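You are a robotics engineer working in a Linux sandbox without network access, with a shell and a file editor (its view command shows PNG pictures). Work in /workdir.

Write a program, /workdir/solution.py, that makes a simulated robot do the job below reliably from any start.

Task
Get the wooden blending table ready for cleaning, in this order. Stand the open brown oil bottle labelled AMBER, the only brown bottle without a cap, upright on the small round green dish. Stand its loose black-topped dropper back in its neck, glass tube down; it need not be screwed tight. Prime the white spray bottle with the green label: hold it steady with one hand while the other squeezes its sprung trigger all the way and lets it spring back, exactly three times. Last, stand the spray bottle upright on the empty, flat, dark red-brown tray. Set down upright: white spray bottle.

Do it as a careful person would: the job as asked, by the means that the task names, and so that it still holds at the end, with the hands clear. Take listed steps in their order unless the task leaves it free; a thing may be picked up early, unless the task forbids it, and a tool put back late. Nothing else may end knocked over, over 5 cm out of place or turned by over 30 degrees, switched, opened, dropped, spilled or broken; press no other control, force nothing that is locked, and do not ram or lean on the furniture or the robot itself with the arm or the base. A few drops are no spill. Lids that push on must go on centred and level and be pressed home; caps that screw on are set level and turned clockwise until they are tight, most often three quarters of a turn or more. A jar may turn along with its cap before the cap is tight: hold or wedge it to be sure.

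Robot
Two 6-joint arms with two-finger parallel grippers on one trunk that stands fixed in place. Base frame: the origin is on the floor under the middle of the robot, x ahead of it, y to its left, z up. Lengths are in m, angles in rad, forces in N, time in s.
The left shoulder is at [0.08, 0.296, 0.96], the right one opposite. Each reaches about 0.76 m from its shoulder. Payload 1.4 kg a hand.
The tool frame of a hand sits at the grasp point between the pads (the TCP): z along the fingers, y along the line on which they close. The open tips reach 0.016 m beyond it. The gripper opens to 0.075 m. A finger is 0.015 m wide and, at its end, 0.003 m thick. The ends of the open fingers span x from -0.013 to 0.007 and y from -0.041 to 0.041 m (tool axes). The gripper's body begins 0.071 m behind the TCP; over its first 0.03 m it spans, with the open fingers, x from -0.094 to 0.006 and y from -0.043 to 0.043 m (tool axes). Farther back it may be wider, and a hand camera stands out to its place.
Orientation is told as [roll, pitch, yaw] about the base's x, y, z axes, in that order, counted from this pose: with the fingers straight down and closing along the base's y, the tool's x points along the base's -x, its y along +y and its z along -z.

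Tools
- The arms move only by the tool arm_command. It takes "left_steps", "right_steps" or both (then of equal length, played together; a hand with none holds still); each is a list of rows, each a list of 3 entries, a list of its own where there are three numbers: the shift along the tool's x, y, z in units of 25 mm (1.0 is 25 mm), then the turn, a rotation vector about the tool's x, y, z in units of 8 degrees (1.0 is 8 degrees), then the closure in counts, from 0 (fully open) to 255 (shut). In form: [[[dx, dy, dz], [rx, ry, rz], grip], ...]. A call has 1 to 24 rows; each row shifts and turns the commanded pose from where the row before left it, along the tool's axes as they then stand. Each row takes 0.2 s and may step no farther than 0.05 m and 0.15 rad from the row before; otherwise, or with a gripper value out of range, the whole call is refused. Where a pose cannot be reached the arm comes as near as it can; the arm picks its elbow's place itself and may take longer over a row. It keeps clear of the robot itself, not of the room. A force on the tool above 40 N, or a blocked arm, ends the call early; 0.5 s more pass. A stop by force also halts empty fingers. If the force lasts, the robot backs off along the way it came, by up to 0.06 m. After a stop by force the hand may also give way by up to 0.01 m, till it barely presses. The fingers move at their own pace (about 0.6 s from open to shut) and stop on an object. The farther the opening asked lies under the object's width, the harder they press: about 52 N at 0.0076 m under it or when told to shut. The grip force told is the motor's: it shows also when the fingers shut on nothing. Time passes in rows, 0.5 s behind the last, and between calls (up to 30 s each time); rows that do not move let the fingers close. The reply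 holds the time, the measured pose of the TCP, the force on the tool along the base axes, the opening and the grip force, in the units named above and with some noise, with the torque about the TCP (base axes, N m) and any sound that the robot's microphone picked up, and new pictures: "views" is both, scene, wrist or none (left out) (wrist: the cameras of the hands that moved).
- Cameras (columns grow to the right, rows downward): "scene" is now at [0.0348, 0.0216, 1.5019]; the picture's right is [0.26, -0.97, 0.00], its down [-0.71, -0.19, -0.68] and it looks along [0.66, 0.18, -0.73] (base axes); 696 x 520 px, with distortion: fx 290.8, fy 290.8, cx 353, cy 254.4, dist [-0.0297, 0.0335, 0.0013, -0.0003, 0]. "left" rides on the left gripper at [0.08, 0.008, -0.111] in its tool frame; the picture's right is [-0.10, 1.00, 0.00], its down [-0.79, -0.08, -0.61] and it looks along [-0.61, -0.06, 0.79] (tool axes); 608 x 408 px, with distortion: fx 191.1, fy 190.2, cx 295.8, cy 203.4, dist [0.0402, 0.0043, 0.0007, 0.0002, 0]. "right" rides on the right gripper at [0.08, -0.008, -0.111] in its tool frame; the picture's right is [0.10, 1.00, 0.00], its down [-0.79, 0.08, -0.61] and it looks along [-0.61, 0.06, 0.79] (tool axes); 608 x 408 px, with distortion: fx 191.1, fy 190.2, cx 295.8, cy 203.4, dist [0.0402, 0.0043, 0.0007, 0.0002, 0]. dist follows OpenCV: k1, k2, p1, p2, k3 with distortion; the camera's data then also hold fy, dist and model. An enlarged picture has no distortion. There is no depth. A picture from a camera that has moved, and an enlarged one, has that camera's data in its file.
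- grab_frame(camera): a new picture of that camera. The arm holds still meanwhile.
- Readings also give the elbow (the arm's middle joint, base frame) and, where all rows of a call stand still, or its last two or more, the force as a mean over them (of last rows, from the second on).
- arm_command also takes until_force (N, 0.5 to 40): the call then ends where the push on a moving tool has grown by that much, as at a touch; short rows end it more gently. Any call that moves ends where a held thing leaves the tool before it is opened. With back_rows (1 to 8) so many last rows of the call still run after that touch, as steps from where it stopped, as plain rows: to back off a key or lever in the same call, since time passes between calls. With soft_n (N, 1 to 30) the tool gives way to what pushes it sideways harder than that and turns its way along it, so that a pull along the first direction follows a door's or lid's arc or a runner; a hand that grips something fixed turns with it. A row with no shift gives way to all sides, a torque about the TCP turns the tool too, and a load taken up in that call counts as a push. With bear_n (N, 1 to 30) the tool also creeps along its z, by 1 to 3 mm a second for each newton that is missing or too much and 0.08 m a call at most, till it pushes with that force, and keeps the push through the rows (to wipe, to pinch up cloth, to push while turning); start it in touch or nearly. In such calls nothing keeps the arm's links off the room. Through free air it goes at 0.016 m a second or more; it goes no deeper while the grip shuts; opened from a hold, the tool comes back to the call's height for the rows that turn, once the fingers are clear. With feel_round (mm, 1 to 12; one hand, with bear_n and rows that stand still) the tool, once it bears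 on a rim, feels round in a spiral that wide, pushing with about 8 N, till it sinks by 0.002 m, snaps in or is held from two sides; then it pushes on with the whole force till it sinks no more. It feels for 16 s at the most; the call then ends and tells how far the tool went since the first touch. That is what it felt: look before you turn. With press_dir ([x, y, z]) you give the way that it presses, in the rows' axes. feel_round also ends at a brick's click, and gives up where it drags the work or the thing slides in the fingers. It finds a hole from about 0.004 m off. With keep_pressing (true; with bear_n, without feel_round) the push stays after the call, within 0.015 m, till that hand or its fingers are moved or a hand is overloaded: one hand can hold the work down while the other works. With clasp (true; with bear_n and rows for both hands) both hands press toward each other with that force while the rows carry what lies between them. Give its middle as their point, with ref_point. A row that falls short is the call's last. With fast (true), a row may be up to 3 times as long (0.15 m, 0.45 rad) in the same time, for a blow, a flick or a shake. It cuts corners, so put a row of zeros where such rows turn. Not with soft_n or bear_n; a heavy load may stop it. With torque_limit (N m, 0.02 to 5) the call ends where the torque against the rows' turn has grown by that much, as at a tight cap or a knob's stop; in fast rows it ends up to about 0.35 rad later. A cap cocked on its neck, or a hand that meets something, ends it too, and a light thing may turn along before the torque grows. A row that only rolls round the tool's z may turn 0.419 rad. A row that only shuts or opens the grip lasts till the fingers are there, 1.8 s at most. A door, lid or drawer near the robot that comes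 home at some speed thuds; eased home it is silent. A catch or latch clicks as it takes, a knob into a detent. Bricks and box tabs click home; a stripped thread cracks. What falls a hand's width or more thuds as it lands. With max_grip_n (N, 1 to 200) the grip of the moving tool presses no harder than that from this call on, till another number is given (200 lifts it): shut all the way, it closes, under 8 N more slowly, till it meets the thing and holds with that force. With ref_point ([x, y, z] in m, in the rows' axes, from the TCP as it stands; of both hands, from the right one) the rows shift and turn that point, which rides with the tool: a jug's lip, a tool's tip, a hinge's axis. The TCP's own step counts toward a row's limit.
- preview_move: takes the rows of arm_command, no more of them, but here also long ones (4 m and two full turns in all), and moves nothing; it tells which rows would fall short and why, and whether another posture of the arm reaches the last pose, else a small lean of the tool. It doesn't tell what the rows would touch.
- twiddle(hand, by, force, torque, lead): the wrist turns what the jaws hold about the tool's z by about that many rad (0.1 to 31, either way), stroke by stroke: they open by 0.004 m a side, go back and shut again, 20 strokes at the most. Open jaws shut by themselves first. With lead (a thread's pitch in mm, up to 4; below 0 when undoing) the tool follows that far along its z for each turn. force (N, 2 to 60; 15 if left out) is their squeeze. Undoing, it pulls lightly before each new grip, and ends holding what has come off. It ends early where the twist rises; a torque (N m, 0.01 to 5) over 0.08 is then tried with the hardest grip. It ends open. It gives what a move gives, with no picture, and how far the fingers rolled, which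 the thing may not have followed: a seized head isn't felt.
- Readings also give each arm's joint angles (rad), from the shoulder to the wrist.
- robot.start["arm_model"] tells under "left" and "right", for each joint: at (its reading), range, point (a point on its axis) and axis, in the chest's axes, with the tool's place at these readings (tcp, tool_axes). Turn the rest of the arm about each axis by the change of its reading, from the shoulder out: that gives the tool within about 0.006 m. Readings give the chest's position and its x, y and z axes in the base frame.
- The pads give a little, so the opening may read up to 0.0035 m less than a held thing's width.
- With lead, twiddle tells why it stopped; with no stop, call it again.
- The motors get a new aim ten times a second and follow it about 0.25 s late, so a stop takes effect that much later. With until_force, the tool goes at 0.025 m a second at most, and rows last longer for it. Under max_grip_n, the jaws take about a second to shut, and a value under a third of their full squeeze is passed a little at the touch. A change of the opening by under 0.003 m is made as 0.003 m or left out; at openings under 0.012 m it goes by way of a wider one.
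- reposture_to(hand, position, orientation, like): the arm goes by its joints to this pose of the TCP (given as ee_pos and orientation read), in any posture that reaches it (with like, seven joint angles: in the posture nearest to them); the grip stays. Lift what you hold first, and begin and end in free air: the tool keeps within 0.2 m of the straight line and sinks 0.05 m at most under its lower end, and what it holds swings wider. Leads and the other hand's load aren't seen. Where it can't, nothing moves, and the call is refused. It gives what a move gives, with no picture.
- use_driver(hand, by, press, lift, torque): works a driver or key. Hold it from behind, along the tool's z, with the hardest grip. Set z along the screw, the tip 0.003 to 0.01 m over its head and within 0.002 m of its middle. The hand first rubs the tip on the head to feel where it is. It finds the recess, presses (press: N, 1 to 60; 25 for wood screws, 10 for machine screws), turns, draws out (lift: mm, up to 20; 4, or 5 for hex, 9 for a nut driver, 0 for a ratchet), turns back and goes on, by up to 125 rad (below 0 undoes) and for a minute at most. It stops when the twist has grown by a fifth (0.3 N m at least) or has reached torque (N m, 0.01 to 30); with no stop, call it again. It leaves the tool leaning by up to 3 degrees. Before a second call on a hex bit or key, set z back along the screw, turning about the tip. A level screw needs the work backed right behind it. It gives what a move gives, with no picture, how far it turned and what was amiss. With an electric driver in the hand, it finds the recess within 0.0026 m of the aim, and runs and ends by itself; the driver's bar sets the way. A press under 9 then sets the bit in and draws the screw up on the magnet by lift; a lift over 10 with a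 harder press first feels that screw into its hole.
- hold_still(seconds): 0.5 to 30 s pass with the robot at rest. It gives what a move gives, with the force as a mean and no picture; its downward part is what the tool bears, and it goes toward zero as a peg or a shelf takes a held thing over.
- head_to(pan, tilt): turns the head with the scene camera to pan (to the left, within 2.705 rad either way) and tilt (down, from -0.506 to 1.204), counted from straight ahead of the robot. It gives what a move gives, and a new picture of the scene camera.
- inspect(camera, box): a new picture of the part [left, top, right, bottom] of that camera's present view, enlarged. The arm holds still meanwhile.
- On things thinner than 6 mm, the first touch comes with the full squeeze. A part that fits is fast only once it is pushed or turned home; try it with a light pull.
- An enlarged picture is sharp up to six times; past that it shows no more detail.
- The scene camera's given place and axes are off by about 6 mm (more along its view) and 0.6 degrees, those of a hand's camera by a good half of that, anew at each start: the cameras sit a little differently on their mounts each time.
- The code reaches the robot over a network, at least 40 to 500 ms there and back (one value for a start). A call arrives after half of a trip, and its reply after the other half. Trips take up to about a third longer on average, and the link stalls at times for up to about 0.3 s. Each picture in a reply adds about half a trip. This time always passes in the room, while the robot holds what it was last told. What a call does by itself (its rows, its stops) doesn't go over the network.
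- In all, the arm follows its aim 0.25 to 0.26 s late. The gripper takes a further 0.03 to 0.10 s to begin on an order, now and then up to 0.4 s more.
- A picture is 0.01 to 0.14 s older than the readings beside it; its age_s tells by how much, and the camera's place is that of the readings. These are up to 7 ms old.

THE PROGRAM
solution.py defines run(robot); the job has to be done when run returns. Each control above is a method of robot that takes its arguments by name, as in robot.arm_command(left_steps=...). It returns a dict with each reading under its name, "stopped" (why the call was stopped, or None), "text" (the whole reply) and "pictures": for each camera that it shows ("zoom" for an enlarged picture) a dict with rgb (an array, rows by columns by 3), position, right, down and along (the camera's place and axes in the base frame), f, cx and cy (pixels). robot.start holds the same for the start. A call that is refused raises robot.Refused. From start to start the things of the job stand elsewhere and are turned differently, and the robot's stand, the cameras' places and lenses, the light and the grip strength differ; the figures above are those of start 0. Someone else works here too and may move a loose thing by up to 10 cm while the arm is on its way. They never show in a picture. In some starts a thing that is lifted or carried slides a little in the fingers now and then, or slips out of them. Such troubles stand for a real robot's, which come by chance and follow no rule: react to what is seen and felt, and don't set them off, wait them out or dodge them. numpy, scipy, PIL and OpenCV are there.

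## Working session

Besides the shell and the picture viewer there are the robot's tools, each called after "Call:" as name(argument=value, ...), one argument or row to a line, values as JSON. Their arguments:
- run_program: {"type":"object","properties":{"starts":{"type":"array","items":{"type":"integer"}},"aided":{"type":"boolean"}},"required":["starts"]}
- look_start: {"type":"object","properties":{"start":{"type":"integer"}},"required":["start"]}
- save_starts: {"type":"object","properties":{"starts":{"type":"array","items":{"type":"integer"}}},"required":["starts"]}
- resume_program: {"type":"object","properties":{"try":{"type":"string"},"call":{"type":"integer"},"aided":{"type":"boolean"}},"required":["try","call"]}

Start 0 reads:
time_s: 0.0
left_ee_pos: [0.2988, 0.2431, 0.8844]
left_orientation: [-0.008, -0.002, -0.004]
left_force: [0.3, 0.4, -0.4]
left_torque: [0.01, -0.01, 0.01]
left_width: 0.0749
left_gripper_force: 0.1
left_joint angles: [0.195, 0.133, 0.0, 2.072, 0.934, 1.564, 0.19]
left_elbow: [0.114, 0.289, 1.2219]
right_ee_pos: [0.299, -0.2466, 0.8843]
right_orientation: [-0.007, -0.002, -0.002]
right_force: [-0.3, -0.1, -0.3]
right_torque: [0.01, 0.04, 0.0]
right_width: 0.0749
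right_gripper_force: 0.1
right_joint angles: [0.19, 0.133, 0.0, 2.073, 0.935, 1.578, 0.192]
right_elbow: [0.1138, -0.29, 1.2222]
chest position: [-0.0001, 0.0001, 0.9601]
chest axes: [[1.0, 0.0, 0.0], [0.0, 1.0, 0.0], [0.0, 0.0, 1.0]]
head pan, tilt: [0.262, 0.82]
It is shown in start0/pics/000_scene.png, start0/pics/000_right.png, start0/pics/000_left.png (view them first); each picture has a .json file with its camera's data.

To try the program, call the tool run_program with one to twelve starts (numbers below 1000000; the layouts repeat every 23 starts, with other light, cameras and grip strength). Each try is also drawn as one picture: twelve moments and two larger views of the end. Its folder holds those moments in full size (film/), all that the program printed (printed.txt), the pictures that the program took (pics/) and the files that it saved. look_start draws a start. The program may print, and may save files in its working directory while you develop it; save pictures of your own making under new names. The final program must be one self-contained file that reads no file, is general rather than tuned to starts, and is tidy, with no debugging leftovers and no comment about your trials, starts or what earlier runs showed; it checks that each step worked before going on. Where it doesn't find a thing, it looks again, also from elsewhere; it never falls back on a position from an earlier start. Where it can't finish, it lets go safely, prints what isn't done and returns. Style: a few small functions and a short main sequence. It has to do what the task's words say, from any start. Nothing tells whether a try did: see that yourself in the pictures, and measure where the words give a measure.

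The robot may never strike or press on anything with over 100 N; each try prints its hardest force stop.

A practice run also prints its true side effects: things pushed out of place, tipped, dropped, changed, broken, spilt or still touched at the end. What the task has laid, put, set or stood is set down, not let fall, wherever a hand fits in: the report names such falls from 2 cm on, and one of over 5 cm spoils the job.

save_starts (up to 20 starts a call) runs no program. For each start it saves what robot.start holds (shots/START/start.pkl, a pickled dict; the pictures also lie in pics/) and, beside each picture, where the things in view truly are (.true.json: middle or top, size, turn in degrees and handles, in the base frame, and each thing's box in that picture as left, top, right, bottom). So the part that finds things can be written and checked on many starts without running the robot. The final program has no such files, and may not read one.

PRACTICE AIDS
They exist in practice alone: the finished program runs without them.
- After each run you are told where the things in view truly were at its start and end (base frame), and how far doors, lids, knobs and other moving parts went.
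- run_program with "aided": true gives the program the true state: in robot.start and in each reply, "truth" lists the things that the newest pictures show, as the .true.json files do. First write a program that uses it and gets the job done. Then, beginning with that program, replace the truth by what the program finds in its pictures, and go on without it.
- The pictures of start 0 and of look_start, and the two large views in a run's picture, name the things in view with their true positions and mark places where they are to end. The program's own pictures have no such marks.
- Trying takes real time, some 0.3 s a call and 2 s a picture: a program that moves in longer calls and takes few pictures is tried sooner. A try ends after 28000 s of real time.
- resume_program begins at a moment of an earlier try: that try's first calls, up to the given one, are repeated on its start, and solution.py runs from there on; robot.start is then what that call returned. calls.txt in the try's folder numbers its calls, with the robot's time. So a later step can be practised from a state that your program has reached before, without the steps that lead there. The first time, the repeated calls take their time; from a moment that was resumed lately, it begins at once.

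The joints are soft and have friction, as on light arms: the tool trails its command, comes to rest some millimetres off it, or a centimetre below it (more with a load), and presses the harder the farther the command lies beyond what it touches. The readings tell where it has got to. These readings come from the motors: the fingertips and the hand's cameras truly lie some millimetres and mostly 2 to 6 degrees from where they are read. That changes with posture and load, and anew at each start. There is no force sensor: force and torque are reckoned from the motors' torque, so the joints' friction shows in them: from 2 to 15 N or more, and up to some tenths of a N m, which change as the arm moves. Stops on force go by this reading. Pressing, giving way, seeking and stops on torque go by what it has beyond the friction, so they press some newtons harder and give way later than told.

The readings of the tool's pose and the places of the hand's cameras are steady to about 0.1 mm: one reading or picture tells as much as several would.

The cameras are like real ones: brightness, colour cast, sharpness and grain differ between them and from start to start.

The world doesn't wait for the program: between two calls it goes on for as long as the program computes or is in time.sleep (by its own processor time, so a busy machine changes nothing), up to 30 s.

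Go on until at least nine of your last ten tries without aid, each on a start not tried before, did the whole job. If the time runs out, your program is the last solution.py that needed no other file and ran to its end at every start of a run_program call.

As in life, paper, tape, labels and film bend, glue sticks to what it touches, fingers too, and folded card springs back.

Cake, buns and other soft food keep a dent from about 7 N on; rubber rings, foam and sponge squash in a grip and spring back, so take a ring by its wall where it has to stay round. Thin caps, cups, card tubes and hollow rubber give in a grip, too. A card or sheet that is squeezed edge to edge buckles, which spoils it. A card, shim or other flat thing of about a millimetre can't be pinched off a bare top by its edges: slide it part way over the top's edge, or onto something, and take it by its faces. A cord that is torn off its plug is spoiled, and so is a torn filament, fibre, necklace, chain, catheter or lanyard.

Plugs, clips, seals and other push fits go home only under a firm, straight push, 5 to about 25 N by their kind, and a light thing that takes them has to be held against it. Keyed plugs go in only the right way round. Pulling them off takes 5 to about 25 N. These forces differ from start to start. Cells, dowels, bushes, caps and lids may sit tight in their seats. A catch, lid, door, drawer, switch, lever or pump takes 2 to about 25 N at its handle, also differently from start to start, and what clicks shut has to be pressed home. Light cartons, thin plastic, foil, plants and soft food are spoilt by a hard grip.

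```bash
cd /workdir; ls -laR . | head -50; cat start0/pics/*.json; nproc; free -g; python3 -c "import numpy, scipy, cv2, PIL; print(numpy.__version__, scipy.__version__, cv2.__version__, PIL.__version__)"; python3 --version
```

```text
.:
total 16
drwxr-xr-x  4 agent agent 4096 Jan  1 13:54 .
drwxr-xr-x 22 root  root  4096 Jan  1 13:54 ..
drwxr-xr-x  2 agent agent 4096 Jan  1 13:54 pics
drwxr-xr-x  3 agent agent 4096 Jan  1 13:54 start0

./pics:
total 8
drwxr-xr-x 2 agent agent 4096 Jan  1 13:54 .
drwxr-xr-x 4 agent agent 4096 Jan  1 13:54 ..

./start0:
total 12
drwxr-xr-x 3 agent agent 4096 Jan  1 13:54 .
drwxr-xr-x 4 agent agent 4096 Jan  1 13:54 ..
drwxr-xr-x 2 agent agent 4096 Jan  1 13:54 pics

./start0/pics:
total 1180
drwxr-xr-x 2 agent agent   4096 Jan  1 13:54 .
drwxr-xr-x 3 agent agent   4096 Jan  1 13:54 ..
-rw-r--r-- 1 agent agent    277 Jan  1  1970 000_left.json
-rw-r--r-- 1 agent agent 270380 Jan  1  1970 000_left.png
-rw-r--r-- 1 agent agent    275 Jan  1  1970 000_right.json
-rw-r--r-- 1 agent agent 315006 Jan  1  1970 000_right.png
-rw-r--r-- 1 agent agent    275 Jan  1  1970 000_scene.json
-rw-r--r-- 1 agent agent 596454 Jan  1  1970 000_scene.png
{"position": [0.2184, 0.2521, 0.9947], "right": [0.1016, 0.9948, -0.0093], "down": [0.7859, -0.0745, 0.6138], "along": [0.6099, -0.0697, -0.7894], "f": 191.1, "cx": 295.8, "cy": 203.4, "fy": 190.2, "dist": [0.0402, 0.0043, 0.0007, 0.0002, 0], "model": "radial", "age_s": 0.035}{"position": [0.2187, -0.2541, 0.9943], "right": [-0.0965, 0.9954, -0.0077], "down": [0.7858, 0.0809, 0.6131], "along": [0.6109, 0.0531, -0.79], "f": 191.1, "cx": 295.8, "cy": 203.4, "fy": 190.2, "dist": [0.0402, 0.0043, 0.0007, 0.0002, 0], "model": "radial", "age_s": 0.033}{"position": [0.0348, 0.0216, 1.5019], "right": [0.2587, -0.966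, 0.0], "down": [-0.7063, -0.1891, -0.6822], "along": [0.659, 0.1765, -0.7312], "f": 290.8, "cx": 353.0, "cy": 254.4, "fy": 290.8, "dist": [-0.0297, 0.0335, 0.0013, -0.0003, 0], "model": "radial", "age_s": 0.044}2
               total        used        free      shared  buff/cache   available
Mem:               3           0           3           0           0           3
Swap:              0           0           0
2.3.5 1.16.1 4.12.0 12.3.0
Python 3.13.15
```

View /workdir/start0/pics/000_scene.png

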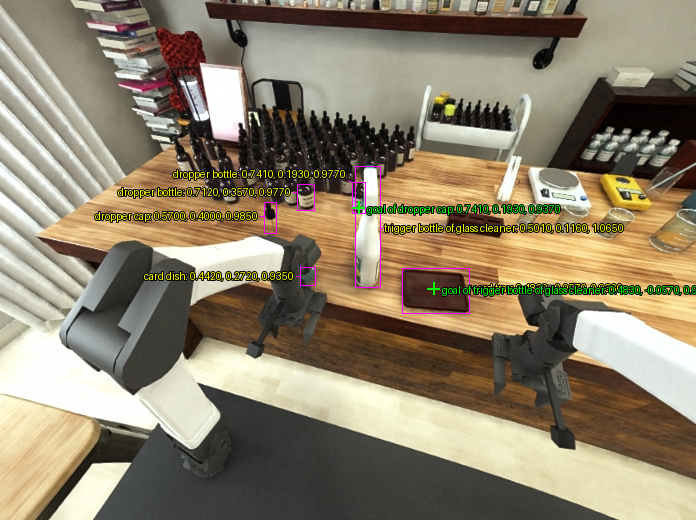

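View /workdir/start0/pics/000_right.png

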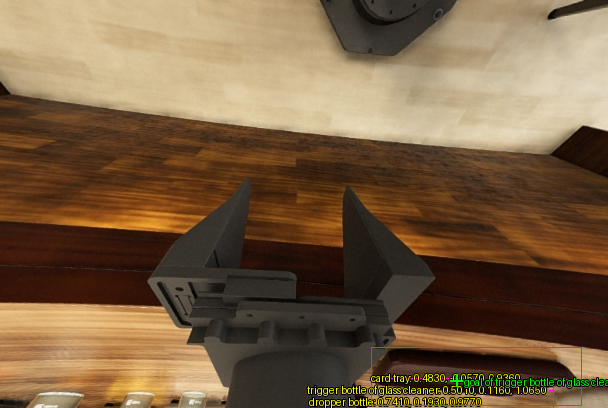

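View /workdir/start0/pics/000_left.png

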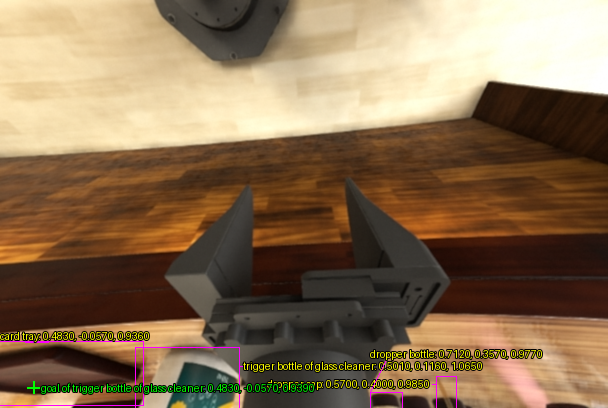

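Call:
save_starts(
  starts=[0,1,2,3,4,5,6,7,8,9,10,11],
)

```text
shots/0: start.pkl, pics/000_scene.true.json, pics/000_right.true.json, pics/000_left.true.json
shots/1: start.pkl, pics/000_scene.true.json, pics/000_right.true.json, pics/000_left.true.json
shots/2: start.pkl, pics/000_scene.true.json, pics/000_right.true.json, pics/000_left.true.json
shots/3: start.pkl, pics/000_scene.true.json, pics/000_right.true.json, pics/000_left.true.json
shots/4: start.pkl, pics/000_scene.true.json, pics/000_right.true.json, pics/000_left.true.json
shots/5: start.pkl, pics/000_scene.true.json, pics/000_right.true.json, pics/000_left.true.json
shots/6: start.pkl, pics/000_scene.true.json, pics/000_right.true.json, pics/000_left.true.json
shots/7: start.pkl, pics/000_scene.true.json, pics/000_right.true.json, pics/000_left.true.json
shots/8: start.pkl, pics/000_scene.true.json, pics/000_right.true.json, pics/000_left.true.json
shots/9: start.pkl, pics/000_scene.true.json, pics/000_right.true.json, pics/000_left.true.json
shots/10: start.pkl, pics/000_scene.true.json, pics/000_right.true.json, pics/000_left.true.json
shots/11: start.pkl, pics/000_scene.true.json, pics/000_right.true.json, pics/000_left.true.json
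```

```bash
cd /workdir; ls -la shots/0 shots/0/pics; cat shots/0/pics/000_scene.true.json; echo; python3 -c "
import pickle
d=pickle.load(open('shots/0/start.pkl','rb'))
for k,v in d.items():
    if k=='pictures':
        for c,p in v.items(): print(c,{a:(b if a!='rgb' else b.shape) for a,b in p.items()})
    else: print(k,':',v)
"
```

```text
shots/0:
total 2532
drwxr-xr-x  3 agent agent    4096 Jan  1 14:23 .
drwxr-xr-x 14 agent agent    4096 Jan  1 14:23 ..
drwxr-xr-x  2 agent agent    4096 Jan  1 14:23 pics
-rw-r--r--  1 agent agent 2579170 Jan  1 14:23 start.pkl

shots/0/pics:
total 1216
drwxr-xr-x 2 agent agent   4096 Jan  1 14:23 .
drwxr-xr-x 3 agent agent   4096 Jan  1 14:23 ..
-rw-r--r-- 1 agent agent    277 Jan  1  1970 000_left.json
-rw-r--r-- 1 agent agent 275363 Jan  1  1970 000_left.png
-rw-r--r-- 1 agent agent   1011 Jan  1  1970 000_left.true.json
-rw-r--r-- 1 agent agent    275 Jan  1  1970 000_right.json
-rw-r--r-- 1 agent agent 330249 Jan  1  1970 000_right.png
-rw-r--r-- 1 agent agent    982 Jan  1  1970 000_right.true.json
-rw-r--r-- 1 agent agent    275 Jan  1  1970 000_scene.json
-rw-r--r-- 1 agent agent 598458 Jan  1  1970 000_scene.png
-rw-r--r-- 1 agent agent   1069 Jan  1  1970 000_scene.true.json
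{"time_s": 0.0, "things": [{"name": "dropper bottle", "centre": [0.741, 0.193, 0.977], "size": [0.046, 0.046, 0.093], "yaw": -72.0, "tilt": 0, "foot_top_z": [0.93, 1.023], "box": [352, 182, 365, 213]}, {"name": "card dish", "centre": [0.442, 0.272, 0.935], "size": [0.08, 0.076, 0.01], "yaw": -78.0, "tilt": 0, "foot_top_z": [0.93, 0.94], "box": [300, 267, 315, 285]}, {"name": "dropper cap", "centre": [0.57, 0.4, 0.985], "size": [0.028, 0.028, 0.11], "yaw": -90.0, "tilt": 0, "foot_top_z": [0.93, 1.04], "box": [264, 202, 276, 233]}, {"name": "trigger bottle of glass cleaner", "centre": [0.501, 0.116, 1.065], "size": [0.111, 0.058, 0.27], "yaw": -165.0, "tilt": 0, "foot_top_z": [0.93, 1.2], "box": [355, 166, 380, 287]}, {"name": "card tray", "centre": [0.483, -0.057, 0.936], "size": [0.15, 0.11, 0.012], "yaw": 99.0, "tilt": 0, "foot_top_z": [0.93, 0.942], "box": [402, 268, 469, 313]}, {"name": "dropper bottle", "centre": [0.712, 0.357, 0.977], "size": [0.046, 0.046, 0.093], "yaw": -43.0, "tilt": 0, "foot_top_z": [0.93, 1.023], "box": [297, 184, 314, 210]}]}
stopped : None
text : time_s: 0.0
left_ee_pos: [0.2988, 0.2431, 0.8844]
left_orientation: [-0.008, -0.002, -0.004]
left_force: [0.3, 0.4, -0.4]
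left_torque: [0.01, -0.01, 0.01]
left_width: 0.0749
left_gripper_force: 0.1
left_joint angles: [0.195, 0.133, 0.0, 2.072, 0.934, 1.564, 0.19]
left_elbow: [0.114, 0.289, 1.2219]
right_ee_pos: [0.299, -0.2466, 0.8843]
right_orientation: [-0.007, -0.002, -0.002]
right_force: [-0.3, -0.1, -0.3]
right_torque: [0.01, 0.04, 0.0]
right_width: 0.0749
right_gripper_force: 0.1
right_joint angles: [0.19, 0.133, 0.0, 2.073, 0.935, 1.578, 0.192]
right_elbow: [0.1138, -0.29, 1.2222]
chest position: [-0.0001, 0.0001, 0.9601]
chest axes: [[1.0, 0.0, 0.0], [0.0, 1.0, 0.0], [0.0, 0.0, 1.0]]
head pan, tilt: [0.262, 0.82]
time_s : 0.0
left_ee_pos : [0.2988, 0.2431, 0.8844]
left_orientation : [-0.008, -0.002, -0.004]
left_force : [0.3, 0.4, -0.4]
left_torque : [0.01, -0.01, 0.01]
left_width : 0.0749
left_gripper_force : 0.1
left_joint angles : [0.195, 0.133, 0.0, 2.072, 0.934, 1.564, 0.19]
left_elbow : [0.114, 0.289, 1.2219]
right_ee_pos : [0.299, -0.2466, 0.8843]
right_orientation : [-0.007, -0.002, -0.002]
right_force : [-0.3, -0.1, -0.3]
right_torque : [0.01, 0.04, 0.0]
right_width : 0.0749
right_gripper_force : 0.1
right_joint angles : [0.19, 0.133, 0.0, 2.073, 0.935, 1.578, 0.192]
right_elbow : [0.1138, -0.29, 1.2222]
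chest position : [-0.0001, 0.0001, 0.9601]
chest axes : [[1.0, 0.0, 0.0], [0.0, 1.0, 0.0], [0.0, 0.0, 1.0]]
head pan, tilt : [0.262, 0.82]
scene {'position': array([0.0348, 0.0216, 1.5019]), 'right': array([ 0.2587, -0.966 ,  0.    ]), 'down': array([-0.7063, -0.1891, -0.6822]), 'along': array([ 0.659 ,  0.1765, -0.7312]), 'f': 290.8, 'cx': 353.0, 'cy': 254.4, 'fy': 290.8, 'dist': array([-0.0297,  0.0335,  0.0013, -0.0003,  0.    ]), 'model': 'radial', 'age_s': 0.044, 'rgb': (520, 696, 3)}
right {'position': array([ 0.2187, -0.2541,  0.9943]), 'right': array([-0.0965,  0.9954, -0.0077]), 'down': array([0.7858, 0.0809, 0.6131]), 'along': array([ 0.6109,  0.0531, -0.79  ]), 'f': 191.1, 'cx': 295.8, 'cy': 203.4, 'fy': 190.2, 'dist': array([0.0402, 0.0043, 0.0007, 0.0002, 0.    ]), 'model': 'radial', 'age_s': 0.033, 'rgb': (408, 608, 3)}
left {'position': array([0.2184, 0.2521, 0.9947]), 'right': array([ 0.1016,  0.9948, -0.0093]), 'down': array([ 0.7859, -0.0745,  0.6138]), 'along': array([ 0.6099, -0.0697, -0.7894]), 'f': 191.1, 'cx': 295.8, 'cy': 203.4, 'fy': 190.2, 'dist': array([0.0402, 0.0043, 0.0007, 0.0002, 0.    ]), 'model': 'radial', 'age_s': 0.035, 'rgb': (408, 608, 3)}
arm_model : {'left': {'at': [0.19478, 0.1323, 0.0, 2.07223, 0.93445, 1.56294, 0.19042], 'range': [[-2.58309, 3.01942], [-1.53589, 2.05949], [0.0, 0.0], [0.03491, 3.05433], [-1.53589, 1.53589], [0.03491, 3.10669], [-2.05949, 2.05949]], 'point': [[0.06, 0.3, -0.0409], [0.0796, 0.2961, 0.0], [0.0796, 0.2961, 0.0], [0.1138, 0.2894, 0.2617], [0.3423, 0.2443, 0.165], [0.3813, 0.2366, 0.0911], [0.3426, 0.244, 0.0557]], 'axis': [[0.0, 0.0, -1.0], [0.1936, 0.9811, 0.0], [0.0, 0.0, 0.0], [0.1936, 0.9811, 0.0], [0.1936, 0.9811, 0.0], [0.9811, -0.1936, 0.0027], [-0.0011, 0.0082, 1.0]], 'slides': [False, False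, False, False, False, False, False], 'tcp': [0.2987, 0.2431, -0.0754], 'tool_axes': [[-1.0, 0.0043, -0.0012], [0.0043, 1.0, -0.0082], [0.0011, -0.0082, -1.0]]}, 'right': {'at': [0.19007, 0.13299, 0.0, 2.07275, 0.93532, 1.57743, 0.19164], 'range': [[-2.58309, 3.01942], [-1.53589, 2.05949], [0.0, 0.0], [0.03491, 3.05433], [-1.53589, 1.53589], [0.03491, 3.10669], [-2.05949, 2.05949]], 'point': [[0.06, -0.3, -0.0409], [0.0796, -0.2962, 0.0], [0.0796, -0.2962, 0.0], [0.114, -0.2896, 0.2617], [0.3427, -0.2456, 0.1646], [0.3815, -0.2381, 0.0907], [0.3428, -0.2458, 0.0553]], 'axis': [[0.0, 0.0, 1.0], [-0.189, 0.982, 0.0], [0.0, 0.0, 0.0], [-0.189, 0.982, 0.0], [-0.189, 0.982, 0.0], [-0.982, -0.189, -0.0005], [0.0017, -0.0064, -1.0]], 'slides': [False, False, False, False, False, False, False], 'tcp': [0.299, -0.2466, -0.0757], 'tool_axes': [[-1.0, 0.0014, -0.0018], [0.0014, 1.0, -0.0064], [0.0017, -0.0064, -1.0]]}}
```

Call:
save_starts(
  starts=[12,13,14,15,16,17,18,19,20,21,22],
)

```text
shots/12: start.pkl, pics/000_scene.true.json, pics/000_right.true.json, pics/000_left.true.json
shots/13: start.pkl, pics/000_scene.true.json, pics/000_right.true.json, pics/000_left.true.json
shots/14: start.pkl, pics/000_scene.true.json, pics/000_right.true.json, pics/000_left.true.json
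shots/15: start.pkl, pics/000_scene.true.json, pics/000_right.true.json, pics/000_left.true.json
shots/16: start.pkl, pics/000_scene.true.json, pics/000_right.true.json, pics/000_left.true.json
shots/17: start.pkl, pics/000_scene.true.json, pics/000_right.true.json, pics/000_left.true.json
shots/18: start.pkl, pics/000_scene.true.json, pics/000_right.true.json, pics/000_left.true.json
shots/19: start.pkl, pics/000_scene.true.json, pics/000_right.true.json, pics/000_left.true.json
shots/20: start.pkl, pics/000_scene.true.json, pics/000_right.true.json, pics/000_left.true.json
shots/21: start.pkl, pics/000_scene.true.json, pics/000_right.true.json, pics/000_left.true.json
shots/22: start.pkl, pics/000_scene.true.json, pics/000_right.true.json, pics/000_left.true.json
```

```bash
cd /workdir; python3 -c "
import pickle,json
for s in range(23):
    d=pickle.load(open(f'shots/{s}/start.pkl','rb'))
    print('==',s,d['left_ee_pos'],d['right_ee_pos'],d['head pan, tilt'],d['chest position'],d['pictures']['scene']['position'],d['pictures']['scene']['f'], d['pictures']['left']['f'])
    for t in json.load(open(f'shots/{s}/pics/000_scene.true.json'))['things']:
        print('   ',t['name'],t['centre'],t['size'],t['yaw'],t['tilt'],t['box'])
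"
```

```text
== 0 [0.2988, 0.2431, 0.8844] [0.299, -0.2466, 0.8843] [0.262, 0.82] [-0.0001, 0.0001, 0.9601] [0.0348 0.0216 1.5019] 290.8 191.1
    dropper bottle [0.741, 0.193, 0.977] [0.046, 0.046, 0.093] -72.0 0 [352, 182, 365, 213]
    card dish [0.442, 0.272, 0.935] [0.08, 0.076, 0.01] -78.0 0 [300, 267, 315, 285]
    dropper cap [0.57, 0.4, 0.985] [0.028, 0.028, 0.11] -90.0 0 [264, 202, 276, 233]
    trigger bottle of glass cleaner [0.501, 0.116, 1.065] [0.111, 0.058, 0.27] -165.0 0 [355, 166, 380, 287]
    card tray [0.483, -0.057, 0.936] [0.15, 0.11, 0.012] 99.0 0 [402, 268, 469, 313]
    dropper bottle [0.712, 0.357, 0.977] [0.046, 0.046, 0.093] -43.0 0 [297, 184, 314, 210]
== 1 [0.3064, 0.3002, 0.885] [0.2994, -0.2454, 0.8846] [0.347, 0.798] [-0.0001, 0.0, 0.9597] [0.0338 0.0288 1.5038] 320.0 191.1
    dropper bottle [0.639, 0.292, 0.977] [0.046, 0.046, 0.093] 92.0 0 [327, 194, 344, 228]
    card dish [0.507, 0.285, 0.935] [0.08, 0.076, 0.01] 94.0 0 [301, 244, 334, 268]
    dropper cap [0.57, 0.4, 0.985] [0.028, 0.028, 0.11] -90.0 0 [279, 195, 291, 223]
    trigger bottle of glass cleaner [0.588, 0.124, 1.065] [0.111, 0.058, 0.27] -8.0 0 [376, 148, 415, 265]Traceback (most recent call last):
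  File "<string>", line 7, in <module>
    print('   ',t['name'],t['centre'],t['size'],t['yaw'],t['tilt'],t['box'])
                                      ~^^^^^^^^
KeyError: 'size'
```

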